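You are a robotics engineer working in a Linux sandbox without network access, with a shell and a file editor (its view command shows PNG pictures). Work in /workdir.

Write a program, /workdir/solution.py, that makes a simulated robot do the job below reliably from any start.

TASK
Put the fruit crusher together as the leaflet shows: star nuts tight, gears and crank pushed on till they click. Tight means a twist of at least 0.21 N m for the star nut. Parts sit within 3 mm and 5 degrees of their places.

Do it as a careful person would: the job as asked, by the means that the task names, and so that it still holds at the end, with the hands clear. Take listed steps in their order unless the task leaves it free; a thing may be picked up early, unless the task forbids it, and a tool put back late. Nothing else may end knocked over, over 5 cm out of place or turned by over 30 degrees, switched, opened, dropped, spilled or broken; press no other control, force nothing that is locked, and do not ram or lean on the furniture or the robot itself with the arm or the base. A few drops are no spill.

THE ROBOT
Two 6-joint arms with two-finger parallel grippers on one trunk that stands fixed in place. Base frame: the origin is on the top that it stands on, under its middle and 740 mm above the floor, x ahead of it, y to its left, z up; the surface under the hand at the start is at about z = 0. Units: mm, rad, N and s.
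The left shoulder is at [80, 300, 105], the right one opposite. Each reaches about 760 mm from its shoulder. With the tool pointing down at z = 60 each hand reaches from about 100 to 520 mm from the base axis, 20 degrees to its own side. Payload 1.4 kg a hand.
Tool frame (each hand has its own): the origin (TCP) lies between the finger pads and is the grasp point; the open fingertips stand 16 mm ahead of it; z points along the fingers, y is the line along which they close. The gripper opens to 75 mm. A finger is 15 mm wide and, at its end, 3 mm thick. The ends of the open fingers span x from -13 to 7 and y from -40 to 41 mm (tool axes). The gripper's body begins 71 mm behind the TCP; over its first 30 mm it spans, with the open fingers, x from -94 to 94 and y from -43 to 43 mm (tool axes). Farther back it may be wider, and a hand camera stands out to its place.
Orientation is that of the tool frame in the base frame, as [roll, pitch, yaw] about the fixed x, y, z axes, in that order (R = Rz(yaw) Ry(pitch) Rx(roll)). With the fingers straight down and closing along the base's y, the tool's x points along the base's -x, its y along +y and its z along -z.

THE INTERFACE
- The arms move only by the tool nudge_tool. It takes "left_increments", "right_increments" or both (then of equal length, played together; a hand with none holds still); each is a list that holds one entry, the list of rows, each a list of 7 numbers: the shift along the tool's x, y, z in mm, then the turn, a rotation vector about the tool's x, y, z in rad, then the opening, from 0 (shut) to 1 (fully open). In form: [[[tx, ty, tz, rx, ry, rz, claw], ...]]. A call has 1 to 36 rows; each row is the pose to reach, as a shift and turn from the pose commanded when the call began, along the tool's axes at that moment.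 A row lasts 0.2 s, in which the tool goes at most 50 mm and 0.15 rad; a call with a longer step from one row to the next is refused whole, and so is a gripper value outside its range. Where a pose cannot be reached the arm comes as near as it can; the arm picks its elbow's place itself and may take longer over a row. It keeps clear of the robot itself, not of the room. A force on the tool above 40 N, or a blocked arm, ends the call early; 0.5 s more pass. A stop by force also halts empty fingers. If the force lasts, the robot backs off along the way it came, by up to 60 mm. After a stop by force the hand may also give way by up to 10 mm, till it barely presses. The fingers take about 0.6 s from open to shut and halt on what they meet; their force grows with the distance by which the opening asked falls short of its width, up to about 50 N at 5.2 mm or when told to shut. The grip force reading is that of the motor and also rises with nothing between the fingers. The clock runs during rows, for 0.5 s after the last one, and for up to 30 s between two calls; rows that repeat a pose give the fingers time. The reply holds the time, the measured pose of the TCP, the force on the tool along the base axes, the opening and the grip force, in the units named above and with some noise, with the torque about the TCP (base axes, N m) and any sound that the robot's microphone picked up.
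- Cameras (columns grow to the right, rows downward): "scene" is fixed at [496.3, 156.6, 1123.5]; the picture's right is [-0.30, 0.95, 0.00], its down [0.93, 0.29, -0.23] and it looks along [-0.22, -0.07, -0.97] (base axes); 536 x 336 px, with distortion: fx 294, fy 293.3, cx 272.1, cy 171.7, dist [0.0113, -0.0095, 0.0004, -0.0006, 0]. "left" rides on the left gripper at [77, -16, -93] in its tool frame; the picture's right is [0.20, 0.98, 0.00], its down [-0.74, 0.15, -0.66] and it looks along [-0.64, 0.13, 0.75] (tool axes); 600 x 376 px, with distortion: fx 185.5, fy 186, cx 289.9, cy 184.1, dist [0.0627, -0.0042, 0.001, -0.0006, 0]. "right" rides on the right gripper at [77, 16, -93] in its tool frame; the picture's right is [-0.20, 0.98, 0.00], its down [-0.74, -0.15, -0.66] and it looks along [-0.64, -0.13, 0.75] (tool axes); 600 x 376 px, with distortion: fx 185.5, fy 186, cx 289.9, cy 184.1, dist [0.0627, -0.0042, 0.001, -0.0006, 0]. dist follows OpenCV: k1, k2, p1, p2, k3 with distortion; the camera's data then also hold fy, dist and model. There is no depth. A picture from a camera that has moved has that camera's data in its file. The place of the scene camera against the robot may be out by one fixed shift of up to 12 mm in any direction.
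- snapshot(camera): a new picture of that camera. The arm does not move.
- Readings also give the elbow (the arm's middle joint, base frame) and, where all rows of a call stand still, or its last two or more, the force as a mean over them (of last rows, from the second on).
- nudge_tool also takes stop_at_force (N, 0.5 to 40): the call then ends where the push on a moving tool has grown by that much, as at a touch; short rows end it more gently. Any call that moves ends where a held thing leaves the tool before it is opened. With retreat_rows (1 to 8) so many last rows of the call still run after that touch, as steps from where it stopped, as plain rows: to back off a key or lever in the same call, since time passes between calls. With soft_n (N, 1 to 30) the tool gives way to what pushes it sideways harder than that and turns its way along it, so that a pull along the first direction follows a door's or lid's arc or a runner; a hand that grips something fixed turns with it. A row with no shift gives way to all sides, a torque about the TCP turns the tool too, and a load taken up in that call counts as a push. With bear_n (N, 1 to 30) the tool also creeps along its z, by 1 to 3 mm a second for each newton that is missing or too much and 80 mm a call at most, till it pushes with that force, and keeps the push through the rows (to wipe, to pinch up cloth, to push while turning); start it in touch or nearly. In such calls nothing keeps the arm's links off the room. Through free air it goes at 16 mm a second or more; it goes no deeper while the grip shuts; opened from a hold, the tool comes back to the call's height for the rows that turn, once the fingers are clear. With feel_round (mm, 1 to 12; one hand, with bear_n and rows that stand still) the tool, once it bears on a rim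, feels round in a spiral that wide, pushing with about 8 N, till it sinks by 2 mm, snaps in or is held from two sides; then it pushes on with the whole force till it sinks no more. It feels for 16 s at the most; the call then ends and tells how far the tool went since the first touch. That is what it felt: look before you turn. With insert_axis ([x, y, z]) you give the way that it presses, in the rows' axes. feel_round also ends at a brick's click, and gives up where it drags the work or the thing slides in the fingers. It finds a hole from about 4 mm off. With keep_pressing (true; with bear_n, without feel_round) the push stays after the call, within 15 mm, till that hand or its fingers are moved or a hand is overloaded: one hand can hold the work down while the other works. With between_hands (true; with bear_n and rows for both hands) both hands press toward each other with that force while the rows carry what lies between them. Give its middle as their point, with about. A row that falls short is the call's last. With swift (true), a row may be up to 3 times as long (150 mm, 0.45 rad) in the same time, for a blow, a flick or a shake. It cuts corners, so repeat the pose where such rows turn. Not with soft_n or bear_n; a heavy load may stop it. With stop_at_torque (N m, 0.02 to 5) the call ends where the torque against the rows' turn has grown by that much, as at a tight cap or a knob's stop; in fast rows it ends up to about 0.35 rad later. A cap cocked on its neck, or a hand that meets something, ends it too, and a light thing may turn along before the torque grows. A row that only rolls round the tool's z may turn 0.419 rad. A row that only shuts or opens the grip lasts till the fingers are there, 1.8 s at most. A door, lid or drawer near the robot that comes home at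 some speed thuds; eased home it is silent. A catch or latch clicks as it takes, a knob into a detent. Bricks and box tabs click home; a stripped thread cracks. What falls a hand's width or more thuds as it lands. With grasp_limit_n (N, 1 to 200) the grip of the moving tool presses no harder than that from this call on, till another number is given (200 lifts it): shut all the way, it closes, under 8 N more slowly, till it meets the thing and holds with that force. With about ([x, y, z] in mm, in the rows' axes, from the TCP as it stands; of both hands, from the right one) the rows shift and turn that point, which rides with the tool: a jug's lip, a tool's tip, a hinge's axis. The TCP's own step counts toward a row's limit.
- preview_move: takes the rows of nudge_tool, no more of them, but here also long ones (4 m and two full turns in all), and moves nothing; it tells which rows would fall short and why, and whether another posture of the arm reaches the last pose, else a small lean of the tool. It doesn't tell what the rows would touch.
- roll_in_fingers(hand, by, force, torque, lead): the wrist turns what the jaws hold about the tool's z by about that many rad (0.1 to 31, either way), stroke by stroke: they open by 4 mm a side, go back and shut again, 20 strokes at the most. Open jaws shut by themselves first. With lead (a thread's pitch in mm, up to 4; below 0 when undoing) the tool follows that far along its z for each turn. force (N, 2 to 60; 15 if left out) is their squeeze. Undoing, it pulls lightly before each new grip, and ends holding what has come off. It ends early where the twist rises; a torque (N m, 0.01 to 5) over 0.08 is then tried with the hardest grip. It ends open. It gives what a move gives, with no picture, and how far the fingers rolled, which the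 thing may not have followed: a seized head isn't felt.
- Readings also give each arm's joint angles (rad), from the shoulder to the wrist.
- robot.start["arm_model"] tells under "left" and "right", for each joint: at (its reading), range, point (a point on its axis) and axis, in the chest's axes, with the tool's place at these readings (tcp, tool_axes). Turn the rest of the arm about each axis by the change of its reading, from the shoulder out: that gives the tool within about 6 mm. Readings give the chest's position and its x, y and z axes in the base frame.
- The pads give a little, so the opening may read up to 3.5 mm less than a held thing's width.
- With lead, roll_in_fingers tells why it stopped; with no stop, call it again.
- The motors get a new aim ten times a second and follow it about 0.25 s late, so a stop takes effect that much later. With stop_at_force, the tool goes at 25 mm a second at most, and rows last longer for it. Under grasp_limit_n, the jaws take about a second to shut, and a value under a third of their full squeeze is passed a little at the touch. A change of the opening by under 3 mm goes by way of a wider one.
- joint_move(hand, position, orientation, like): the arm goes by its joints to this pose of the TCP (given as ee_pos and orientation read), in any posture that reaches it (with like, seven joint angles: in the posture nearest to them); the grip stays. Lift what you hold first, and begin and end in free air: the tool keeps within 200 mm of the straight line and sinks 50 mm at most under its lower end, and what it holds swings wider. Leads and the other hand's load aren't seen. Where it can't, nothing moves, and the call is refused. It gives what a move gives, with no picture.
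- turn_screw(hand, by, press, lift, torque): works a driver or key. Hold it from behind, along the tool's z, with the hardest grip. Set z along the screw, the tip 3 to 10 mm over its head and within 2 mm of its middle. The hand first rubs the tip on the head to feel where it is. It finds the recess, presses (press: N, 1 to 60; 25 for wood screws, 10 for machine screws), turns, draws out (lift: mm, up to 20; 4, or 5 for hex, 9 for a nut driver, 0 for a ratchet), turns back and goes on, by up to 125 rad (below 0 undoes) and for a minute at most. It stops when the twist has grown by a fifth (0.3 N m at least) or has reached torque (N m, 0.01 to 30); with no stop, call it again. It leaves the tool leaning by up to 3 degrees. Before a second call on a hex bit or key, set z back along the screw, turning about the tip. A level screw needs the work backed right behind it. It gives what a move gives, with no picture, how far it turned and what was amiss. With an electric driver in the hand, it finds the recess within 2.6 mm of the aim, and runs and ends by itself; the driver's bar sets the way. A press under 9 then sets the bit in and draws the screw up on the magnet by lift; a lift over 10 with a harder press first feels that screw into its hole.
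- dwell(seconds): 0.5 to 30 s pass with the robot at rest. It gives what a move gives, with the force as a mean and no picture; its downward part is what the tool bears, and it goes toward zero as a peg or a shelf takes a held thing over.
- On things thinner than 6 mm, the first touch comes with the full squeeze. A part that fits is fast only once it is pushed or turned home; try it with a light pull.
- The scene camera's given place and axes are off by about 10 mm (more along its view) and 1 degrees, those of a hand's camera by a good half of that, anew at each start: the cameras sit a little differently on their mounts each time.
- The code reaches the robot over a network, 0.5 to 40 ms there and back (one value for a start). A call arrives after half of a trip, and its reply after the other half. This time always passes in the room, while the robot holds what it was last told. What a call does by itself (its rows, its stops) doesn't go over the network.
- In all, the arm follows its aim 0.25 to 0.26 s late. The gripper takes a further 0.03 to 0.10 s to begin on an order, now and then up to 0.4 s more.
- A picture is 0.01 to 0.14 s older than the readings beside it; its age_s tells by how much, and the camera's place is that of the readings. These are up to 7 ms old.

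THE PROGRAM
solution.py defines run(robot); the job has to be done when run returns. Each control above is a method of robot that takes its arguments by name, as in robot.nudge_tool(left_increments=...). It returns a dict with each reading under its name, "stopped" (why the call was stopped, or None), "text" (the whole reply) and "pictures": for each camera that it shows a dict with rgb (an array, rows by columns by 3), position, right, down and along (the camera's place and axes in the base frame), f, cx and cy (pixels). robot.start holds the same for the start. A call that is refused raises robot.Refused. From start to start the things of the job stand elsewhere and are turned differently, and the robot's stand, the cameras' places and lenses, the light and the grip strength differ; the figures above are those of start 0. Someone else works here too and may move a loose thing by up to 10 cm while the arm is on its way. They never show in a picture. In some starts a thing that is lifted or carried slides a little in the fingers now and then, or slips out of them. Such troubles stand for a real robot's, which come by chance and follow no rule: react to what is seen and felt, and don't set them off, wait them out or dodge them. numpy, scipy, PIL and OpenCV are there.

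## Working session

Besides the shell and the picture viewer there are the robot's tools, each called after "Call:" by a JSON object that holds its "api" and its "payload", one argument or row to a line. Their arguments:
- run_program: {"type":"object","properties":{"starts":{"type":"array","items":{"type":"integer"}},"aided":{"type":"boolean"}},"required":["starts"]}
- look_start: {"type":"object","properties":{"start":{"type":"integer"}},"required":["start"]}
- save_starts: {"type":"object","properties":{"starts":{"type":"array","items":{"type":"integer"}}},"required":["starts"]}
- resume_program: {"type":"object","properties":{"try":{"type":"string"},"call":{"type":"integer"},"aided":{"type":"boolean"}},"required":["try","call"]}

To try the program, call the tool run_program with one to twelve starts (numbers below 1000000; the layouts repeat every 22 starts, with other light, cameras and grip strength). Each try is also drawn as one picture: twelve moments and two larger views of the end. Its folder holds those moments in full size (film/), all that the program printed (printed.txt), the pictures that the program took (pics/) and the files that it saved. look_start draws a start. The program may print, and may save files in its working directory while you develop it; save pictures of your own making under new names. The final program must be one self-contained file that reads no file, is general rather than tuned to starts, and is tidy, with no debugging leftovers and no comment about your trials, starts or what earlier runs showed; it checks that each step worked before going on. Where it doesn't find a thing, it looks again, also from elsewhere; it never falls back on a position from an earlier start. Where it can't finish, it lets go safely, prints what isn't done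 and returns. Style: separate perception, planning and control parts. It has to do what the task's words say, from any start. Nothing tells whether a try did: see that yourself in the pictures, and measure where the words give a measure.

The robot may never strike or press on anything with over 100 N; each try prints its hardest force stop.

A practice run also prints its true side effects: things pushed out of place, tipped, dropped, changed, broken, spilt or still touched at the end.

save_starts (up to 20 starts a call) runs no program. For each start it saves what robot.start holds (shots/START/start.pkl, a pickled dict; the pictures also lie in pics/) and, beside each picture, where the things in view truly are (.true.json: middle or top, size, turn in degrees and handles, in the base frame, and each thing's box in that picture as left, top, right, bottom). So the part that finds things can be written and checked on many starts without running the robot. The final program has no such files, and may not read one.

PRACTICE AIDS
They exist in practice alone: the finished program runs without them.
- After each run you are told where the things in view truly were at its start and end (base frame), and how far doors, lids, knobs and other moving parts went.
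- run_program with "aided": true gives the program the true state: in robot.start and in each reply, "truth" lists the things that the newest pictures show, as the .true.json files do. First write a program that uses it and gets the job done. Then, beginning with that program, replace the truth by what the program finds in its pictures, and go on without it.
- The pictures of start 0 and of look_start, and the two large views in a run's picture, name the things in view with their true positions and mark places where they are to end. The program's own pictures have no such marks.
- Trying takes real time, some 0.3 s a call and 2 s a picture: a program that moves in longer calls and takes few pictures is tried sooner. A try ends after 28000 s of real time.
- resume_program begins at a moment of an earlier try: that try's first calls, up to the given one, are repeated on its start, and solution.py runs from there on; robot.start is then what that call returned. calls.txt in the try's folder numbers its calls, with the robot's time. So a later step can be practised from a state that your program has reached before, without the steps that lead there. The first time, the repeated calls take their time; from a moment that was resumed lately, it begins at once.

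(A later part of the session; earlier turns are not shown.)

```bash
cd /workdir/src; cat h_pictures.py i_eyes.py j_finding.py
```

```text
# ======================================================================
# Perception I: pictures, and fitting a shape's edges to a picture
# ======================================================================

def soft_step(x):
    return 1 / (1 + np.exp(-np.clip(x, -20, 20)))


def tint_likeness(colours, board_colour, tint):
    """How much each colour looks like the tint, from 0 to 1, in the light that falls on the board."""
    logs = np.log((np.maximum(colours, 0) + 4) / (board_colour + 4).astype(np.float32))
    light, red, blue = logs[..., 1], logs[..., 0] - logs[..., 1], logs[..., 2] - logs[..., 1]
    if tint == "board":
        return soft_step((light + 0.2) / 0.12)
    if tint == "brass":
        return soft_step((0.5 * red - blue - 0.38) / 0.07)
    if tint == "red":
        return soft_step((red + 0.5 * blue - 0.33) / 0.06)
    green = soft_step((-red - 0.35 * blue - 0.14) / 0.035)
    if tint == "green":
        return green
    if tint == "black":
        dark = soft_step((-light - 1.0 + 1.5 * np.clip(blue - red, 0, 0.35)) / 0.12)
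        return dark * (1 - green) * soft_step((0.3 - red) / 0.05) * soft_step((blue + 0.4) / 0.07)
    neutral = soft_step((blue - red - 0.18) / 0.04) * (1 - green)
    return neutral * soft_step((light + (0.65 if tint == "white" else 1.2)) / 0.13)


class Picture:
    """An image with its lens; covers are the robot's parts, in the camera's axes."""

    def __init__(self, shot, camera):
        self.image = cv2.GaussianBlur(shot["rgb"].astype(np.float32), (0, 0), 0.6)
        self.size = np.array(self.image.shape[1::-1])
        self.focal = np.array([shot["f"], shot.get("fy", shot["f"])])
        self.centre = np.array([shot["cx"], shot["cy"]])
        self.distortion = np.array(shot.get("dist", np.zeros(5)))
        self.camera, self.covers, self.board_colour = camera, [], None

    @property
    def pose(self):
        return self.camera.pose

    def project(self, points):
        """The pixels of points that are given in the camera's axes."""
        depth = np.maximum(points[..., 2], 1e-3)
        x, y = points[..., 0] / depth, points[..., 1] / depth
        k1, k2, p1, p2, _ = self.distortion
        r2 = np.minimum(x * x + y * y, 6)
        gain = 1 + k1 * r2 + k2 * r2 * r2
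        return np.stack([x * gain + 2 * p1 * x * y + p2 * (r2 + 2 * x * x),
                         y * gain + p1 * (r2 + 2 * y * y) + 2 * p2 * x * y], -1) * self.focal + self.centre

    def in_sight(self, points, covers, margin=1.0):
        """Which of the points, given in the camera's axes, are in the image and behind no cover."""
        pixels = self.project(points)
        seen = (points[:, 2] > 20) & (pixels > 3).all(1) & (pixels < self.size - 4).all(1)
        for shape, placed in covers:
            if seen.any():
                back = inverse(placed)
                seen[seen] = ~shape.hides(back[:3, 3], apply(back, points[seen]), margin)
        return seen

    def colours(self, pixels):
        """The colours at a two-dimensional array of pixels."""
        return cv2.remap(self.image, pixels.astype(np.float32), None, cv2.INTER_CUBIC, borderMode=cv2.BORDER_REPLICATE)

    def likeness(self, colours, tint):
        return tint_likeness(colours, self.board_colour, tint)


class Evidence:
    """Maps of the edges and tints in a part of a picture, to score many placings of a contour at once."""

    def __init__(self, picture, low, high):
        self.picture, self.low = picture, np.clip(low, 0, picture.size - 4).astype(int)
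        high = np.clip(high, self.low + 4, picture.size).astype(int)
        self.crop, self.maps = picture.image[self.low[1]:high[1], self.low[0]:high[0]], {}
        dx, dy = (cv2.Sobel(self.crop, cv2.CV_32F, *order, scale=1 / 8) for order in ((1, 0), (0, 1)))
        xx, xy, yy = (cv2.transform(product, np.ones((1, 3))) for product in (dx * dx, dx * dy, dy * dy))
        slopes = [np.sqrt(np.maximum(c * c * xx + 2 * c * s * xy + s * s * yy, 0))
                  for c, s, _ in (map(float, heading(k * PI / 6)) for k in range(6))]
        self.layers = {None: [slope / (slope + 10) for slope in slopes]}

    def read(self, tint, blur, layer, pixels):
        """Values from a blurred map of a tint, or with no tint from those of the edges' six directions."""
        if tint not in self.layers:
            self.layers[tint] = [self.picture.likeness(self.crop, tint)]
        if (tint, blur) not in self.maps:
            self.maps[tint, blur] = np.array([np.pad(cv2.GaussianBlur(values, (0, 0), blur), 1)
                                              for values in self.layers[tint]])
        at = np.clip(pixels + (1.5 - self.low).astype(np.float32), 0, np.float32(self.crop.shape[1::-1]) + 1)
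        return self.maps[tint, blur][layer, at[..., 1].astype(np.int32), at[..., 0].astype(np.int32)]

    def scores(self, contour, pixels, blur):
        """How well the contour fits with its points at each of these sets of pixels."""
        pixels, weights = pixels.astype(np.float32), (contour.weights / contour.weights.sum()).astype(np.float32)
        layer = np.round(np.arctan2(contour.normals[:, 1], contour.normals[:, 0]) / (PI / 6)).astype(int) % 6
        scores = self.read(None, blur, layer, pixels) @ weights
        for tint in set(contour.edges.tints[contour.rim]):
            rim = contour.rim & (contour.edges.tints == tint)
            step = ((0.8 + 0.6 * blur) * contour.normals[rim]).astype(np.float32)
            inside, outside = (self.read(TINTS[tint], blur, 0, pixels[:, rim] + k * step) for k in (-1, 1))
            scores += 0.7 * (inside - outside) @ weights[rim]
        return scores


class Contour:
    """The edges that a shape would show in a picture, and how they move with a twist of the shape."""

    def __init__(self, picture, shape, placed, covers, most=350):
        eye = inverse(placed)[:3, 3]
        edges, outline = shape.edges_seen_from(eye)
        seen = picture.in_sight(apply(placed, edges.points), covers)
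        self.share = edges.lengths[seen].sum() / max(edges.lengths.sum(), 1e-6)
        stride = max(int(math.ceil(seen.sum() / most)), 1)
        index = np.flatnonzero(seen)[::stride]
        self.picture, self.edges, outline = picture, edges[index], outline[index]
        self.outward = unit(self.edges.normals.sum(1))
        self.move_to(placed)
        rays = self.edges.points - eye
        beside = unit(np.cross(rays, self.edges.directions))
        beside *= np.sign((beside * self.outward).sum(1))[:, None]
        passing = rays + beside * np.linalg.norm(rays, axis=1, keepdims=True) * 2 / picture.focal[0]
        self.rim = outline & (self.edges.tints > 0) & ~shape.hides(eye, eye + 3 * passing, 0.0)
        self.outward = np.where(outline[:, None], beside, self.outward)
        self.move_to(placed)
        self.length = stride * self.lengths.sum()
        self.weights = np.minimum(stride * self.lengths, 6) * self.edges.crispness * np.where(outline, 1, 0.6)

    def move_to(self, placed):
        points = self.edges.points
        self.pixels = self.picture.project(apply(placed, points))
        shifted = self.picture.project(apply(placed, points + 0.05 * np.eye(3)[:, None]))
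        by_shift = np.moveaxis(shifted - self.pixels, 0, -1) / 0.05
        self.jacobian = np.concatenate([by_shift, np.cross(points[:, None], by_shift)], -1)
        along = np.einsum("nij,nj->ni", by_shift, self.edges.directions)
        self.lengths = np.linalg.norm(along, axis=1) * self.edges.lengths
        normals = unit(np.c_[-along[:, 1], along[:, 0]])
        self.normals = normals * np.where(np.einsum("ni,nij,nj->n", normals, by_shift, self.outward) < 0, -1, 1)[:, None]
        self.slopes = np.einsum("ni,nij->nj", self.normals, self.jacobian)

    def likeness(self, colours):
        """For colours that are sampled across each edge, how much they look like its tint."""
        result = np.zeros(colours.shape[:2], np.float32)
        for tint in set(self.edges.tints[self.rim]):
            rows = self.rim & (self.edges.tints == tint)
            result[rows] = self.picture.likeness(colours[rows], TINTS[tint])
        return result

    def nearest_edges(self, reach):
        """For each point the way to the likeliest edge along its normal, that edge's clarity, and the tint's fall."""
        steps = np.arange(-math.ceil(2 * reach) - 2.5, math.ceil(2 * reach) + 2.6, 0.5)
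        across = self.pixels[:, None] + self.normals[:, None] * steps[:, None]
        along = np.c_[self.normals[:, 1], -self.normals[:, 0]][:, None]
        colours = sum(self.picture.colours(across + k * along) for k in (-1, 0, 1)) / 3
        slope = np.linalg.norm(colours[:, 2:] - colours[:, :-2], axis=2)[:, 1:-1]
        likeness = self.likeness(colours)
        fall = likeness[:, :-6] - likeness[:, 6:]
        before, here, after, steps = slope[:, :-2], slope[:, 1:-1], slope[:, 2:], steps[3:-3]
        appeal = np.sqrt(here) * np.exp(-0.5 * (steps / (1.5 * reach)) ** 2) * (1 + 1.5 * np.clip(fall, -0.4, 1))
        appeal[(here < before) | (here <= after) | (here < 2.5)] = 0
        rows, best = np.arange(len(appeal)), appeal.argmax(1)
        a, b, c = before[rows, best], here[rows, best], after[rows, best]
        found = appeal[rows, best] > 0
        ways = np.where(found, steps[best] + 0.25 * (a - c) / np.minimum(a - 2 * b + c, -1e-6), 0)
        return ways, found * b / (b + 6), fall[:, len(steps) // 2]

    def search(self, covariance, rng):
        """The twist, within the covariance, that lays the edges best on the picture."""
        wander, prior = self.wander(covariance), np.linalg.inv(covariance)
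        evidence = Evidence(self.picture, self.pixels.min(0) - 3 * wander - 8, self.pixels.max(0) + 3 * wander + 8)
        mean, scatter = np.zeros(6), covariance
        for blur in np.geomspace(np.clip(wander / 2.5, 1, 4), 0.7, 3 if wander < 4 else 6):
            twists = rng.multivariate_normal(mean, scatter, 400 if wander < 4 else 900, method="cholesky")
            twists[0] = mean
            pixels = (twists @ self.jacobian.reshape(-1, 6).T).reshape(len(twists), -1, 2) + self.pixels
            scores = evidence.scores(self, pixels, blur) - 0.002 * ((twists @ prior) * twists).sum(1)
            elite = twists[np.argsort(-scores)[:25]]
            mean, scatter = elite[:6].mean(0), 1.3 * np.cov(elite.T) + 1e-4 * covariance
        return mean

    def wander(self, covariance):
        """By how many pixels the edges may be off."""
        return math.sqrt(np.percentile(((self.slopes @ covariance) * self.slopes).sum(1), 85))


@dataclass
class Sighting:
    """A shape's pose in a camera's axes, with what the picture tells about it and how well it fits."""
    placed: np.ndarray
    information: np.ndarray = field(default_factory=lambda: np.zeros((6, 6)))
    pull: np.ndarray = field(default_factory=lambda: np.zeros(6))
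    edges: float = 0.0
    tint: float = 0.0
    share: float = 0.0
    length: float = 0.0

    @property
    def score(self):
        return 0.7 * self.edges + 0.3 * self.tint


def measure_edges(contour, reach):
    """The ways to the picture's edges, and the weight of each in a least-squares fit."""
    ways, clarity, _ = contour.nearest_edges(reach)
    return ways, clarity * contour.weights / (6 * (0.25 * reach + 0.1) ** 2)


def robust(weights, residuals, reach):
    return weights / (1 + (residuals / (0.7 * reach)) ** 2) ** 2


def judge(contour, placed):
    """The sighting of a shape at the pose that its contour is in."""
    ways, clarity, fall = contour.nearest_edges(0.7)
    weights = robust(clarity * contour.weights / (6 * 0.28 ** 2), ways, 0.7)
    hits = np.minimum(1.6 * clarity, 1) * np.exp(-0.5 * (ways / 0.6) ** 2)
    edges = np.average(hits, weights=contour.weights)
    rim = contour.rim & (contour.weights > 0)
    tint = np.average(fall[rim], weights=contour.weights[rim]) if rim.sum() > 4 else edges
    return Sighting(placed, (contour.slopes.T * weights) @ contour.slopes, contour.slopes.T @ (weights * ways),
                    edges, tint, contour.share, contour.length)


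def fit_shape(picture, shape, expected, covariance, covers, rng):
    """Finds the shape near its expected pose in the camera's axes; covariance is that of a twist of it."""
    contour = Contour(picture, shape, expected, covers, most=130)
    if len(contour.pixels) < 12:
        return Sighting(expected, share=contour.share)
    placed, prior = expected, np.linalg.inv(covariance)
    if contour.wander(covariance) > 1.0:
        placed = expected @ from_twist(contour.search(covariance, rng))
    contour = Contour(picture, shape, placed, covers)
    for count, reach in enumerate((2.0, 1.5, 1.0, 0.8, 0.7)):
        if len(contour.pixels) < 12:
            return Sighting(expected, share=contour.share)
        ways, weights = measure_edges(contour, reach)
        strayed, step = to_twist(inverse(expected) @ placed), np.zeros(6)
        for _ in range(4):
            weighted = contour.slopes.T * robust(weights, ways - contour.slopes @ step, reach)
            step = np.linalg.solve(weighted @ contour.slopes + prior, weighted @ ways - prior @ strayed)
        placed = placed @ from_twist(step)
        if count == 1:
            contour = Contour(picture, shape, placed, covers)
        else:
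            contour.move_to(placed)
    return judge(contour, placed)


# ======================================================================
# Perception II: looking at things that are roughly known
# ======================================================================

OPEN_FINGERS = open_fingers_shape()


class Eyes:
    def __init__(self, robot, world):
        self.robot, self.world, self.rng = robot, world, np.random.default_rng(0)
        self.board_hues = {}
        given = robot.start["pictures"]["scene"]
        axes = np.column_stack([given["right"], given["down"], given["along"]])
        self.scene_camera = Body(world.belief, None, pose(Rotation.from_matrix(axes).as_matrix(), given["position"]),
                                 spread((11, 11, 18), 0.8))

    def overview(self):
        """A new picture of the scene camera."""
        picture = Picture(self.robot.snapshot(camera="scene")["pictures"]["scene"], self.scene_camera)
        picture.covers = [(shape, inverse(picture.pose) @ placed)
                          for hand in self.world.hands for shape, placed in hand.bodies()]
        self.gauge_light(picture)
        return picture

    def picture(self, hand):
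        """A new picture of a hand's camera."""
        picture = Picture(self.robot.snapshot(camera=hand.name)["pictures"][hand.name], hand.camera)
        bodies = hand.bodies()[:3] + self.world.other(hand).bodies()
        picture.covers = [(shape, inverse(hand.camera.pose) @ placed) for shape, placed in bodies]
        self.gauge_light(picture)
        return picture

    def covers(self, picture, but=None):
        back = inverse(picture.pose)
        return picture.covers + [(thing.shape, back @ thing.pose) for thing in self.world.things
                                 if thing.known and thing is not but]

    def gauge_light(self, picture):
        """Finds the colour that the bare board has in the picture."""
        board = self.world.board
        grid = np.stack(np.meshgrid(np.arange(-140, 141, 20), np.arange(-400, 401, 20), 0), -1).reshape(-1, 3)
        points = apply(inverse(picture.pose) @ board.pose, grid)
        points = points[picture.in_sight(points, self.covers(picture, board), margin=6.0)]
        colours = self.board_hues.setdefault(picture.camera, [])
        if len(points) > 12 or not colours:
            pixels = picture.project(points)[None] if len(points) > 12 else self.rng.random((1, 500, 2)) * picture.size
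            colours.append(np.median(picture.colours(pixels)[0], axis=0))
        hue = np.median([colour / colour[1] for colour in colours], axis=0)
        picture.board_colour = hue * math.sqrt(colours[-1][1] * np.median([colour[1] for colour in colours]))

    def sight(self, picture, thing, slack=0.0):
        """Fits the thing near where it is believed to be; slack is a covariance to search beyond that."""
        covariance = self.world.belief.covariance_of(thing.jacobian_from(picture.camera))
        covariance = 1.5 * covariance + slack + thing.about_middle(thing.pose, spread(0.3, 0.2))
        return fit_shape(picture, thing.shape, inverse(picture.pose) @ thing.pose, covariance,
                         self.covers(picture, thing), self.rng)

    def accept(self, picture, body, shape, sighting, is_round=False):
        """Takes a sighting into the belief, allowing for errors that all of its edges share."""
        middle = apply(sighting.placed, shape.middle)
        pixel, reach = norm(middle) / picture.focal[0], min(shape.radius, norm(middle) / 2)
        across = math.hypot(0.1, 0.15 * pixel)
        shared = spread((across, across, across * max(norm(middle) / reach, 1)), across / reach / DEG)
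        to_body = adjoint(inverse(sighting.placed) @ axes_pose(middle, X, middle))
        shared = to_body @ shared @ to_body.T + is_round * np.diag([0, 0, 0, 0, 0, 1.0])
        damping = np.linalg.inv(np.eye(6) + sighting.information @ shared)

        def pull():
            residual = to_twist(inverse(body.pose) @ picture.pose @ sighting.placed)
            return damping @ (sighting.information @ residual + sighting.pull)

        self.world.belief.fuse(body.jacobian_from(picture.camera), damping @ sighting.information, pull)

    def find_own_fingers(self, hand, picture):
        """Finds how the camera sits on the hand, from the open fingers in its picture."""
        covariance = self.world.belief.covariance_of(hand.tool.jacobian_from(hand.camera))
        expected = inverse(hand.camera.local)
        sighting = max((fit_shape(picture, OPEN_FINGERS, expected, 1.5 * covariance, [], self.rng) for _ in range(3)),
                       key=lambda s: s.score)
        if sighting.score > 0.45:
            self.accept(picture, hand.tool, OPEN_FINGERS, sighting)
        return sighting
# ======================================================================
# Perception III: finding things that may lie anywhere
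# ======================================================================

GOOD_FIT, SURE_FIT = 0.42, 0.5
CELL = 3.0
TINT_GROUPS = (("green",), ("red",), ("white", "grey", "black"), ("brass",))


@dataclass
class Find:
    """A thing of some kind that a picture shows, with the covariance that its way of lying allows."""
    kind: Kind
    sighting: Sighting
    covariance: np.ndarray


class Finder:
    def __init__(self, eyes):
        self.eyes, self.world = eyes, eyes.world

    def patches(self, picture, tints, height, farthest):
        """The middles and areas of tinted patches that no known thing explains, the largest first."""
        xs, ys = np.arange(*WORK_AREA[0], CELL), np.arange(*WORK_AREA[1], CELL)
        points = grid(xs, ys, height)
        seen = apply(inverse(picture.pose), points)
        colours = picture.colours(picture.project(seen).reshape(len(xs), len(ys), 2))
        tinted = np.max([picture.likeness(colours, tint) for tint in tints], axis=0).ravel() > 0.5
        tinted &= np.linalg.norm(seen, axis=1) < farthest
        tinted[tinted] = picture.in_sight(seen[tinted], self.eyes.covers(picture, self.world.board), margin=4.0)
        mask = cv2.morphologyEx(tinted.reshape(len(xs), len(ys)).astype(np.uint8), cv2.MORPH_CLOSE, np.ones((3, 3)))
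        _, _, stats, middles = cv2.connectedComponentsWithStats(mask)
        patches = [(np.array([xs[0] + CELL * row, ys[0] + CELL * column, height]), CELL ** 2 * cells)
                   for (column, row), cells in zip(middles[1:], stats[1:, cv2.CC_STAT_AREA])]
        return sorted(patches, key=lambda patch: -patch[1])

    def ways_to_lie(self, kind, spot):
        """The poses that a thing can have at a spot, and how freely it may depart from them."""
        step = np.clip(12 / kind.shape.radius, 10 * DEG, 30 * DEG)
        turns = [rot_z(yaw) @ rest for rest in kind.rests
                 for yaw in np.arange(0, 2 * PI / (kind.symmetry if abs(rest[2, 2]) > 0.99 else 1) - 0.01, step)]
        beyond, outward = self.world.beyond_board(spot)
        if kind is FRAME or abs(beyond) > min(kind.shape.radius + 8, 45):
            level = BOARD_TOP if kind is FRAME or beyond < 0 else 0.0
            return [kind.standing(t, *spot[:2], level) for t in turns], spread((3, 3, 0.4), (0.4, 0.4, step / 3 / DEG))
        poses = [kind.standing(t, *spot[:2], BOARD_TOP if beyond < 2 else 0.0) for t in turns]
        for tilt in (10, 20, 30) if kind.round else (20,):
            leaning = turn(np.cross(Z, outward) * tilt * DEG * min(30 / kind.shape.radius, 1))
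            poses += [kind.standing(leaning @ t, *spot[:2], 1.0) for t in turns]
        lean = min(150 / kind.shape.radius, 6)
        return poses, spread(4, (lean, lean, step / 3 / DEG))

    def best_fit(self, picture, evidence, kind, spot):
        """The likeliest pose of a thing of this kind around a spot."""
        back, covers, shape = inverse(picture.pose), self.eyes.covers(picture, self.world.board), kind.shape
        pixel = norm(apply(back, spot)) / picture.focal[0]
        reach = max(kind.patch_offset * shape.radius, 9)
        blur = round(float(np.clip(shape.radius / 35 / pixel, 1.2, 3.5)), 1)
        steps = np.linspace(-reach, reach, 2 * int(reach / (1.5 * blur * pixel) + 1) + 1)
        offsets, guesses = grid(steps, steps, 0), []
        poses, covariance = self.ways_to_lie(kind, spot)
        for placed in poses:
            contour = Contour(picture, shape, back @ placed, picture.covers, most=90)
            if len(contour.pixels) > 12 and contour.share > 0.3:
                points = apply(back @ placed, contour.edges.points) + (offsets @ back[:3, :3].T)[:, None]
                scores = evidence.scores(contour, picture.project(points), blur)
                guesses.append((scores.max(), moved(placed, offsets[scores.argmax()])))
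        finds = []
        for _, placed in sorted(guesses, key=lambda guess: -guess[0])[:5]:
            search = about_middle(shape, placed, covariance + spread(1.5 + shape.radius / 30, 0.5))
            sighting = fit_shape(picture, shape, back @ placed, search, covers, self.eyes.rng)
            if sighting.share > 0.45 and self.world.has_room(shape, picture.pose @ sighting.placed):
                finds.append(Find(kind, sighting, covariance))
        return max(finds, key=lambda find: find.sighting.score, default=None)

    def identify(self, picture, evidence, kinds, spot, area):
        """What a patch most likely is, or None."""
        finds = [self.best_fit(picture, evidence, kind, spot) for kind in kinds
                 if kind.patch_area[0] < area < kind.patch_area[1]]
        best = max(filter(None, finds), key=lambda find: find.sighting.score, default=None)
        return best if best and best.sighting.score > SURE_FIT else None

    def place(self, picture, thing, find):
        """Takes a find into the belief."""
        placed = picture.pose @ find.sighting.placed
        level = thing.kind.at_rest(placed, self.world.ground(apply(placed, thing.shape.middle)))
        if find.covariance[2, 2] < 1:
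            eye, middle = picture.pose[:3, 3], apply(placed, thing.shape.middle)
            sinking = apply(level, thing.shape.middle)[2] - middle[2]
            placed = moved(level, (middle - eye) * [1, 1, 0] * sinking / (middle - eye)[2])
        thing.put(None, placed, thing.about_middle(placed, find.covariance + spread((20, 20, 0), (0, 0, 10))))
        self.eyes.accept(picture, thing, thing.shape, find.sighting, thing.kind.round)

    def scan(self, picture, farthest=380.0):
        """Finds in the picture what it can of the things whose places are not known."""
        evidence = Evidence(picture, np.zeros(2), picture.size)
        for tints in TINT_GROUPS:
            things = [thing for thing in self.world.things if thing.kind.tint in tints]
            if all(thing.known for thing in things):
                continue
            height = 70.0 if self.world.frame in things else 22.0
            for spot, area in self.patches(picture, tints, height, farthest)[:10]:
                wanted = {thing.kind: thing for thing in things if not thing.known}
                covers = self.eyes.covers(picture, self.world.board)
                if wanted and picture.in_sight(apply(inverse(picture.pose), spot[None]), covers[len(picture.covers):])[0]:
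                    rivals = dict.fromkeys(thing.kind for thing in things if thing.kind in wanted or thing.kind.small)
                    find = self.identify(picture, evidence, rivals, spot, area)
                    if find and find.kind in wanted:
                        self.place(picture, wanted[find.kind], find)
```

```bash
cd /workdir/src; cat k_space.py l_plans.py m_arms.py
```

```text
# ======================================================================
# Planning I: clearance and routes through free air
# ======================================================================

class Setback(Exception):
    """A step did not go as planned; the message says what was seen or felt."""


FAR = 30.0
STAND = Shape([cylinder(48, 0, 900, corners=8),
               Solid(grid((-400, -60), (-500, 600), 0)[[0, 1, 3, 2]], grid((-500, -340), (-500, 600), 700)[[0, 1, 3, 2]])]
              + [solid for s in SIGNS for solid in (cylinder(48, 0, 150, at=(60, 300 * s), corners=8),
                                                    box(22, 98, *span(s, 195, 405), 0, 24))], 50.0)
HAND_HULL = np.vstack([PALM.corners, grid((-76, 6), (-48, 48), -60.7), PAD + 20 * Y, PAD - 20 * Y])


@functools.cache
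def hand_skin(shape, fine):
    """Points on a part of the hand; the fine ones lie closest at the fingertips."""
    if not fine:
        return shape.skin(20)
    points = shape.skin(12)
    return np.vstack([points[points[:, 2] < -15], shape.skin(4)[shape.skin(4)[:, 2] > -15]]) if shape in FINGERS else points


class Space:
    """What a hand has to keep clear of."""

    def __init__(self, world, hand, ignore=(), other_arm=True):
        self.world, self.hand = world, hand
        bodies = [(thing.shape, thing.pose) for thing in world.things
                  if thing.known and thing not in ignore and thing.parent is not hand.tool and thing is not world.board]
        bodies += [(STAND, np.eye(4)), (BLOCK, world.board.pose)]
        bodies += world.other(hand).bodies() if other_arm else []
        self.bodies = [(shape, inverse(placed), apply(placed, shape.corners)) for shape, placed in bodies]
        self.on_board = inverse(world.board.pose)

    def height(self, points):
        """How far points are from the board and the table."""
        beside = (np.abs(apply(self.on_board, points)[..., :2]) - self.world.board.shape.high[:2]).max(-1)
        return np.minimum(points[..., 2], np.maximum(beside, points[..., 2] - BOARD_TOP))

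    def distances(self, points, far=FAR):
        """From each point to the nearest body, as far as far."""
        flat = points.reshape(-1, 3)
        result, low, high = np.full(len(flat), far), flat.min(0) - far, flat.max(0) + far
        for shape, back, corners in self.bodies:
            if (corners.max(0) > low).all() and (corners.min(0) < high).all():
                local = apply(back, flat)
                near = np.flatnonzero(((local > shape.low - far) & (local < shape.high + far)).all(1))
                if len(near):
                    result[near] = np.minimum(result[near], shape.outside_by(local[near]))
        return result.reshape(points.shape[:-1])

    def clearance(self, motors, gap, held=None, fine=False):
        """For a stack of joint angles, how far arm, hand and what it holds are from the bodies and from the floor."""
        hand = self.hand
        parts = hand.fingers(np.eye(4), gap) + [(PALM, np.eye(4)), (hand.camera_shape, np.eye(4))]
        skin = [apply(placed, hand_skin(shape, fine)) for shape, placed in parts]
        skin += [apply(held.local, held.shape.skin(15))] if held else []
        links = hand.links_at(motors)
        points = apply(links[5] @ shift(*TOOL_OUT) @ hand.tool.local, np.vstack(skin))
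        balls = np.stack([apply(links[link], middle) for link, middle in LINK_BALLS], 1)
        nearest = np.minimum(self.distances(points), LINK_SHAPES[1].outside_by(
            apply(inverse(links[1]), points).reshape(-1, 3)).reshape(points.shape[:-1])).min(1)
        nearest = np.minimum(nearest, self.distances(balls, FAR + LINK_RADIUS).min(1) - LINK_RADIUS)
        return nearest, np.minimum(self.height(points).min(1), self.height(balls).min(1) - LINK_RADIUS)

    def free(self, motors, gap, held=None, fine=False):
        return np.minimum(*self.clearance(motors, gap, held, fine))

    def route(self, start, goal, gap, held=None):
        """Joint angles to pass through from start to goal, keeping well clear except near those two."""
        hand, rng, ends = self.hand, np.random.default_rng(1), np.array([start, goal])
        tips, margins = hand.tool_at(ends)[:, :3, 3], self.free(ends, gap, held) - 2

        def clear(motors, slope):
            away = np.linalg.norm(hand.tool_at(motors)[:, None, :3, 3] - tips, axis=2)
            return self.free(motors, gap, held) > np.minimum((margins + slope * away).min(1), 6 + 70 * slope)

        @functools.cache
        def passable(a, b, slope):
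            path = np.linspace(stops[a], stops[b], int(sweep(stops[a], stops[b]) / 20) + 5)[1:-1]
            return all(clear(path[k::3], slope).all() for k in (1, 2, 0))

        stops = [start, goal]
        for end in ends:
            tool = hand.tool_at(end)
            stops += [hand.motors_for(moved(tool @ shift(z=-back), up * Z)) for back in (0, 40) for up in (30, 70, 130)]
            stops += [hand.motors_for(moved(tool, 40 * heading(k * PI / 2) + 80 * Z)) for k in range(4)]
            stops += [end - angle * np.eye(6)[1] for angle in (0.15, 0.35, 0.6)]
        middle = ends.mean(0) * [1, 0, 0, 0, 0, 1] + [0, -0.1, 1.3, 1.2, PI / 2, 0]
        stops += list(middle + np.linspace(0, 1, 14)[:, None] * rng.normal(0, [0.6, 0.3, 0.3, 0.2, 0.4, 0.6], (14, 6)))
        stops = np.array(stops[:2] + [stop for stop in stops[2:] if joint_room(stop) > -0.02])
        for slope in (0.2, 0.1, 0.01):
            lengths = sweep(stops[:, None], stops) + 150
            if not passable(0, 1, slope):
                lengths[:, 2 + np.flatnonzero(~clear(stops[2:], slope))] = np.inf
            for _ in range(400):
                before, way = dijkstra(lengths, indices=0, return_predecessors=True)[1], [1]
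                while way[0] > 0:
                    way.insert(0, before[way[0]])
                if way[0] < 0:
                    break
                blocked = next((leg for leg in zip(way, way[1:]) if not passable(*leg, slope)), None)
                if not blocked:
                    return list(stops[way[1:]])
                lengths[blocked] = np.inf
        raise Setback(f"no free way for the {hand.name} arm")


def sweep(a, b):
    """Roughly how far the hand's parts travel between two sets of joint angles."""
    return np.linalg.norm((b - a) * [480, 520, 430, 260, 190, 130], axis=-1)


def awkwardness(motors):
    """A cost for postures near the joints' ends, with a folded wrist, or far stretched; infinite if out of reach."""
    room = joint_room(motors)
    cost = (8 * np.maximum(0.2 - room, 0) + 3 * np.maximum(np.abs(motors[..., 4] - PI / 2) - 0.9, 0)
            + 0.1 * np.abs(motors[..., 5]) + np.maximum(1.0 - motors[..., 2], 0))
    return np.where(room > 0.05, cost, np.inf)
# ======================================================================
# Planning II: which hand takes a part, how, and where it is put down on the way
# ======================================================================

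BACK_OFF, LIFT, HOVER = 35.0, 30.0, 5.0
PICK_PLAYS, DROP_PLAYS = (8.0, 4.0), (3.5, 2.0)
HOP_COST = 3.0


class Station:
    """Equivalent poses in which a part is taken or left, and what each grip of each hand costs there.

    The costs start as cheap guesses; the full check is made only for those that a plan relies on.
    """

    def __init__(self, spaces, kind, poses, extra=0.0, way_out=LIFT * Z, taking=False, seat=None):
        self.spaces, self.kind, self.poses, self.way_out, self.taking, self.seat = spaces, kind, poses, way_out, taking, seat
        self.tools = poses[:, None] @ np.array([grip.tool for grip in kind.grips])
        self.costs = np.array([self.guess(space) for space in spaces]) + np.reshape(extra, (-1, 1))
        if seat:
            self.costs[..., [not grip.mounts for grip in kind.grips]] = np.inf
        self.plays = {}

    def guess(self, space):
        hand = space.hand
        costs = np.maximum(awkwardness(hand.motors_for(self.tools)),
                           awkwardness(hand.motors_for(moved(self.tools, self.way_out))))
        tools = self.tools[np.isfinite(costs)]
        lowest = space.height(apply(tools, np.vstack([HAND_HULL, hand.camera_shape.corners[8::2]]))).min(-1)
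        costs[np.isfinite(costs)] += np.where(lowest > -3, 0.5 * (1 + tools[:, 2, 2]), np.inf)
        return costs

    def check(self, arm, variant, grip):
        space, tool, width = self.spaces[arm], self.tools[variant, grip], self.kind.grips[grip].width
        backing = space.hand.motors_for(np.array([moved(tool @ shift(z=-back), up * Z)
                                                  for back, up in ((0, 0), (12, 0), (BACK_OFF, 0), (BACK_OFF, 25))]))
        carrying = space.hand.motors_for(np.array([moved(tool, self.way_out * k) for k in (0.3, 0.6, 1)]))
        best = np.inf, 0.0
        if joint_room(np.vstack([backing[:3], carrying])).min() > 0.03 and joint_room(backing[3]) > -0.1:
            for extra, play in enumerate(PICK_PLAYS if self.taking else DROP_PLAYS):
                if extra < best[0]:
                    beside, above = map(np.min, space.clearance(backing, min(width + 2 * play, FULL_GAP), fine=True))
                    if beside > 0.3 and above > 1.0:
                        best = min(best, (extra + crowding(beside) + 1.5 * max(1 - above / 6, 0) ** 2, play))
        if best[0] < np.inf:
            best = best[0] + crowding(space.clearance(carrying, width, fine=True)[0].min()) / 2, best[1]
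        self.costs[arm, variant, grip] += best[0]
        self.plays[arm, variant, grip] = best[1]


def crowding(clearance):
    return 4 * max(1 - clearance / 8, 0) ** 2 if clearance > 0.3 else np.inf


@dataclass
class Hop:
    """One carry: the hand takes the part at source with the grip and leaves it at target."""
    hand: Hand
    grip: Grip
    source: np.ndarray
    target: np.ndarray
    pick_play: float
    drop_play: float
    final: bool
    cost: float


def cheapest_chain(kind, first, rests, last, most_hops):
    """The cheapest carries from first to last by way of rests, as (cost, [(from, to, arm, grip)])."""
    grip_costs = np.array([grip.cost for grip in kind.grips]) + HOP_COST
    takes, leaves = [first] + [take for _, take in rests], [leave for leave, _ in rests] + [last]
    taking = np.array([(s.costs.min(1) + grip_costs).ravel() for s in takes])
    leaving = np.array([s.costs.min(1).ravel() for s in leaves])
    reached, history, best = np.r_[0, np.full(len(rests), np.inf)], [], (np.inf, [])
    for _ in range(most_hops):
        holding = reached[:, None] + taking
        arriving = holding.min(0) + leaving
        history.append((holding.argmin(0), arriving.argmin(1)))
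        if arriving[-1].min() < best[0]:
            chain, to = [], len(rests)
            for sources, holds in reversed(history):
                chain.insert(0, (takes[sources[holds[to]]], leaves[to], *divmod(holds[to], len(kind.grips))))
                to = sources[holds[to]] - 1
            best = arriving[-1].min(), chain
        reached = np.r_[np.inf, arriving[:-1].min(1)]
    return best


def checked_chain(kind, first, rests, last, most_hops):
    """The first carry of the cheapest chain that stands the full check, or None."""
    for _ in range(1500):
        cost, chain = cheapest_chain(kind, first, rests, last, most_hops)
        if not chain:
            return None
        uses = [(station, arm, station.costs[arm, :, grip].argmin(), grip)
                for source, target, arm, grip in chain for station in (source, target)]
        doubtful = [use for use in uses if use[1:] not in use[0].plays]
        if not doubtful:
            (source, arm, start, grip), (target, _, end, _) = uses[:2]
            return Hop(source.spaces[arm].hand, kind.grips[grip], source.poses[start], target.poses[end],
                       source.plays[arm, start, grip], target.plays[arm, end, grip], target is last, cost)
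        doubtful[0][0].check(*doubtful[0][1:])
    return None


class Planner:
    def __init__(self, world):
        self.world = world

    def seat_station(self, spaces, seat):
        kind, frame = seat.kind, self.world.frame.pose
        poses, extra = frame @ seat.local @ kind.symmetries, 0.0
        if kind is DISH:
            leans = np.array([6, 8, 11])
            poses = np.array([turned(p, -lean * DEG * p[:3, 1], apply(p, (kind.shape.low[0] + 3, 0, 0)))
                              for p in poses for lean in leans])
            extra = np.tile(leans / 5, 2)
        elif kind in (WHITE_ROLLER, BLACK_ROLLER):
            drops = np.array([0, 5, 9])
            poses, extra = np.vstack([moved(poses, drop * Z) for drop in drops]), np.repeat(drops / 4, len(poses))
        return Station(spaces, kind, poses, extra, frame[:3, :3] @ seat.outward * (seat.travel + HOVER), seat=seat)

    def free_spots(self, space, part):
        """Places on the board with room around them: near the part, and near some within easy reach."""
        board, reach = self.world.board, part.shape.radius
        half = board.shape.high[:2] - max(0.8 * reach, 35)
        spots = apply(board.pose, grid(np.linspace(-half[0], half[0], 14), np.linspace(-half[1], half[1], 38), 15))
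        room = space.distances(spots, 150.0) - reach
        wishes = [part.middle[:2], (430, 0), (400, 220), (400, -220), (260, 380), (260, -380)]
        picks = {np.argmin(np.linalg.norm(spots[:, :2] - wish, axis=1) + 6 * np.maximum(55 - room, 0)) for wish in wishes}
        return [spots[k, :2] for k in sorted(picks) if room[k] > 12]

    def rest_stations(self, spaces, part):
        """Pairs of stations, for leaving the part on the board and for taking it up again."""
        kind, pairs = part.kind, []
        rests = kind.rests[:2] if kind is NUT and part.pose[2, 2] < -0.5 else kind.rests[:1]
        tilts = [0.0] + [sign * kind.teeter * share for share in (0.5, 1) for sign in SIGNS if kind.teeter]
        for spot, rest in itertools.product(self.free_spots(spaces[0], part), rests):
            yaws = np.arange(0, 2 * PI / (kind.symmetry if rest[2, 2] > 0.9 else 1) - 0.01, PI / 6)
            for yaw in yaws:
                leans = [(abs(t), turn(t * axis) @ rest) for t in tilts for axis in ((X, Y) if t else (X,))]
                poses = np.array([kind.standing(rot_z(yaw) @ lean, *spot, BOARD_TOP) for _, lean in leans])
                extra = np.repeat([5 * tilt for tilt, _ in leans], kind.symmetry) + norm(spot - part.middle[:2]) / 600
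                pairs.append((Station(spaces, kind, (poses[:, None] @ kind.symmetries).reshape(-1, 4, 4), extra),
                              Station(spaces, kind, poses[0] @ kind.symmetries, 0.2, taking=True)))
        return pairs

    def next_hop(self, part, seat):
        """The first carry on the part's way to its seat."""
        kind = part.kind
        spaces = [Space(self.world, hand, ignore=[part], other_arm=False) for hand in self.world.hands]
        first, last = Station(spaces, kind, part.pose @ kind.symmetries, taking=True), self.seat_station(spaces, seat)
        hop = checked_chain(kind, first, [], last, 1)
        if not hop or hop.cost > 3 * HOP_COST:
            hop = checked_chain(kind, first, self.rest_stations(spaces, part), last, 4) or hop
        if not hop:
            raise Setback(f"no way to take the {kind.name} to its seat")
        return hop


def view_for(space, point, distances, lowest=35 * DEG, toward=None, through=None):
    """Joint angles from which the hand's camera sees the point beside its fingers, with little travel.

    toward is a preferred direction from the point to the camera; the sight line may pass through one thing.
    """
    hand, rng = space.hand, np.random.default_rng(2)
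    count = 4000
    outward = unit(rng.normal(size=(count, 3)) * [1, 1, 0])
    height = rng.uniform(math.sin(lowest), 1, (count, 1))
    outward = outward * np.sqrt(1 - height ** 2) + height * Z
    distance = rng.uniform(*distances, count)
    right = unit(np.cross(rng.normal(size=(count, 3)), outward))
    cameras = np.tile(np.eye(4), (count, 1, 1))
    cameras[:, :3] = np.stack([right, np.cross(right, outward), -outward, point + outward * distance[:, None]], -1)
    cameras = cameras @ rot_x(-rng.uniform(0.3, 0.5, count))
    motors = hand.motors_for(cameras @ inverse(hand.camera.local))
    costs = awkwardness(motors) + sweep(hand.motors, motors) / 500 + (distance - distances[0]) / 60
    if toward is not None:
        costs = costs + 3 * np.arccos(outward @ unit(toward))
    blinds = [(thing.shape, inverse(thing.pose)) for thing in space.world.things if thing.known and thing is not through]
    blinds += [(shape, inverse(placed)) for shape, placed in space.world.other(hand).bodies()]
    for k in np.argsort(np.nan_to_num(costs, nan=np.inf))[:min(np.isfinite(costs).sum(), 150)]:
        line = np.array([cameras[k, :3, 3], point + 12 * outward[k]])
        hidden = any(shape.hides(apply(back, line[0]), apply(back, line[1:]), 3.0)[0] for shape, back in blinds)
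        if not hidden and space.free(motors[k][None], hand.gap, hand.held)[0] > 22:
            return motors[k]
    return None
# ======================================================================
# Control I: moving the soft arms
# ======================================================================

STIFFNESS = np.array([80, 80, 80, 10, 10, 10]) * 1e3
FRICTION_LAG = np.array([4.5, 12, 9, 7, 7.5, 6.5]) * 1e-3
OWN_DROOP = np.array([0, -2.5, 0, 0, 0, 0]) * 1e-3
PARKED = np.array([-0.5, -0.3, 1.6, 1.3, PI / 2, 0])


def motor_angles(reply, hand):
    """The joint readings, refined by the finer reading of the tool's place."""
    angles = np.array(reply[hand.name + "_joint angles"])[[0, 1, 3, 4, 5, 6]]
    jacobian = tool_jacobian(hand.side, angles)[:3]
    miss = np.array(reply[hand.name + "_ee_pos"]) - forward(hand.side, angles)[:3, 3]
    return angles + jacobian.T @ np.linalg.solve(jacobian @ jacobian.T + 1e5 * np.eye(3), miss)


class Arm:
    """Commands one arm. The aim is what its joints are told; they trail it by their friction and their load."""

    def __init__(self, robot, hand, on_reply):
        self.robot, self.hand, self.on_reply = robot, hand, on_reply
        self.direction, self.droop, self.opening = np.zeros(6), OWN_DROOP.copy(), 1.0
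        self.read(robot.start)
        self.aim, self.aim_is_sure = hand.motors, False

    def read(self, reply):
        self.hand.read(motor_angles(reply, self.hand), self.direction)
        self.hand.gap = reply[self.hand.name + "_finger_gap"]

    def make_aim_sure(self):
        """After a stop the robot sets the aim by itself; this sets it to a known one. Needs free air."""
        if not self.aim_is_sure:
            aim = self.hand.motors
            tool = forward(self.hand.side, aim)
            self.on_reply(self.robot.joint_move(
                hand=self.hand.name, position=tool[:3, 3].tolist(),
                orientation=Rotation.from_matrix(tool[:3, :3]).as_euler("xyz").tolist()))
            self.aim, self.aim_is_sure = aim, True

    def play(self, aims, **options):
        """Runs through the aims, a row for each; returns the last reply."""
        rows, last = [], self.aim
        for aim in np.clip(aims, JOINT_LOW + 0.005, JOINT_HIGH - 0.005):
            distance, angle = difference(forward(self.hand.side, last), forward(self.hand.side, aim))
            count = int(max(distance / 44, angle / 0.13)) + 1
            rows += list(np.linspace(last, aim, count + 1)[1:])
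            last = aim
        while rows:
            twists = [to_twist(t) for t in inverse(forward(self.hand.side, self.aim)) @ forward(self.hand.side, rows[:36])]
            twists = list(itertools.takewhile(lambda twist: norm(twist[3:]) < 2.2, twists))
            increments = [[[*twist.tolist(), self.opening] for twist in twists]]
            reply = self.robot.nudge_tool(**{self.hand.name + "_increments": increments}, **options)
            self.on_reply(reply)
            self.aim, rows = rows[len(twists) - 1], rows[len(twists):]
            if reply["stopped"] or "out of reach" in reply["text"] or "bear_n" in options:
                self.aim, self.aim_is_sure = self.hand.motors, False
                break
        return reply

    def give(self, motors, force, point, torque=(0, 0, 0)):
        """How far the aim must lie beyond the joints for the hand to press with a force at a point, and a torque."""
        wrench = np.r_[force, np.cross(point, force) + torque]
        return wrench @ adjoint(self.hand.base) @ joint_screws(self.hand.side, motors + self.hand.errors) / STIFFNESS

    def unloaded(self, motors):
        """The aim at which the joints rest at these angles with no pull on them."""
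        held = self.hand.held
        if not held:
            return motors + self.droop
        middle = apply(self.hand.tool_at(motors) @ held.local, held.shape.middle)
        return motors + self.droop + self.give(motors, held.kind.weight * Z, middle)

    def lead(self, path):
        """The aims that draw the joints along the path against their friction."""
        aims, last = [], self.hand.motors.copy()
        for motors in path:
            moving = np.abs(motors - last) > 0.002
            self.direction = np.where(moving, np.sign(motors - last), self.direction)
            last = np.where(moving, motors, last)
            aims.append(self.unloaded(motors) + FRICTION_LAG * self.direction)
        return aims

    def glide(self, path):
        """Follows the path through free air."""
        aims = self.lead(path)
        if self.play(aims + aims[-1:])["stopped"]:
            raise Setback(f"the {self.hand.name} arm was stopped on its way")

    def travel(self, stops):
        """Goes through the stops by its joints, easing into the last."""
        self.make_aim_sure()
        path, last = [], self.hand.motors
        for stop in stops:
            path += list(np.linspace(last, stop, int(sweep(last, stop) / (40 if self.hand.held else 55)) + 2)[1:])
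            last = stop
        before = path[-2] if len(path) > 1 else self.hand.motors
        self.glide(path[:-1] + [before + share * (last - before) for share in (0.7, 0.92, 1.0)])

    def straight(self, tool, step):
        """Joint angles along the straight line from where the tool is to this pose."""
        start = self.hand.tool.pose
        distance, angle = difference(start, tool)
        count = int(max(distance / step, angle / 0.08)) + 1
        path = self.hand.motors_for(np.array([between(start, tool, (k + 1) / count) for k in range(count)]))
        if not ((path > JOINT_LOW + 0.01) & (path < JOINT_HIGH - 0.01)).all():
            raise Setback(f"the {self.hand.name} arm cannot reach that far")
        return path

    def line(self, tool, step=10.0):
        self.glide(self.straight(tool, step))

    def press(self, path, force, point, torque=(0, 0, 0)):
        """Follows the path while a force builds up at a point that is given in the tool's axes."""
        path = list(path) + [path[-1]] * max(int(norm(force) / 4) + 1 - len(path), 0)
        shares = np.minimum(np.arange(1, len(path) + 1) / (int(norm(force) / 4) + 1), 1)
        aims = [aim + share * self.give(motors, force, apply(self.hand.tool_at(motors), point), torque)
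                for aim, motors, share in zip(self.lead(path), path, shares)]
        return self.play(aims + aims[-1:])

    def relax(self):
        """Eases the aim back to where the joints are, so that the hand presses on nothing."""
        aim = self.unloaded(self.hand.motors)
        self.play(np.linspace(self.aim, aim, int(sweep(self.aim, aim) / 15) + 2)[1:])

    def settle(self, tool, tolerance=1.2, tries=4, point=(0, 0, 10), free=np.zeros(3)):
        """Corrects until the point, given in the tool's axes, is within the tolerance, but for the free direction."""
        for _ in range(tries):
            miss = apply(tool, point) - apply(self.hand.tool.pose, point)
            aside = miss - 0.8 * free * (miss @ free)
            if norm(aside) < tolerance and difference(tool, self.hand.tool.pose)[1] < 0.8 * DEG:
                return
            wanted = self.straight(moved(tool, aside - miss), np.inf)[-1]
            error = wanted - self.hand.motors
            moving, onward = np.abs(error) > 0.0018, np.sign(error) == self.direction
            self.direction = np.where(moving, np.sign(error), self.direction)
            aim = np.where(onward, self.aim + error, self.unloaded(wanted) + FRICTION_LAG * self.direction)
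            self.play([np.where(moving, aim, self.aim)] * 2)

    def set_gap(self, gap, **options):
        self.opening = float(np.clip(gap / FULL_GAP, 0, 1))
        self.play([self.aim] * 2, **options)
```

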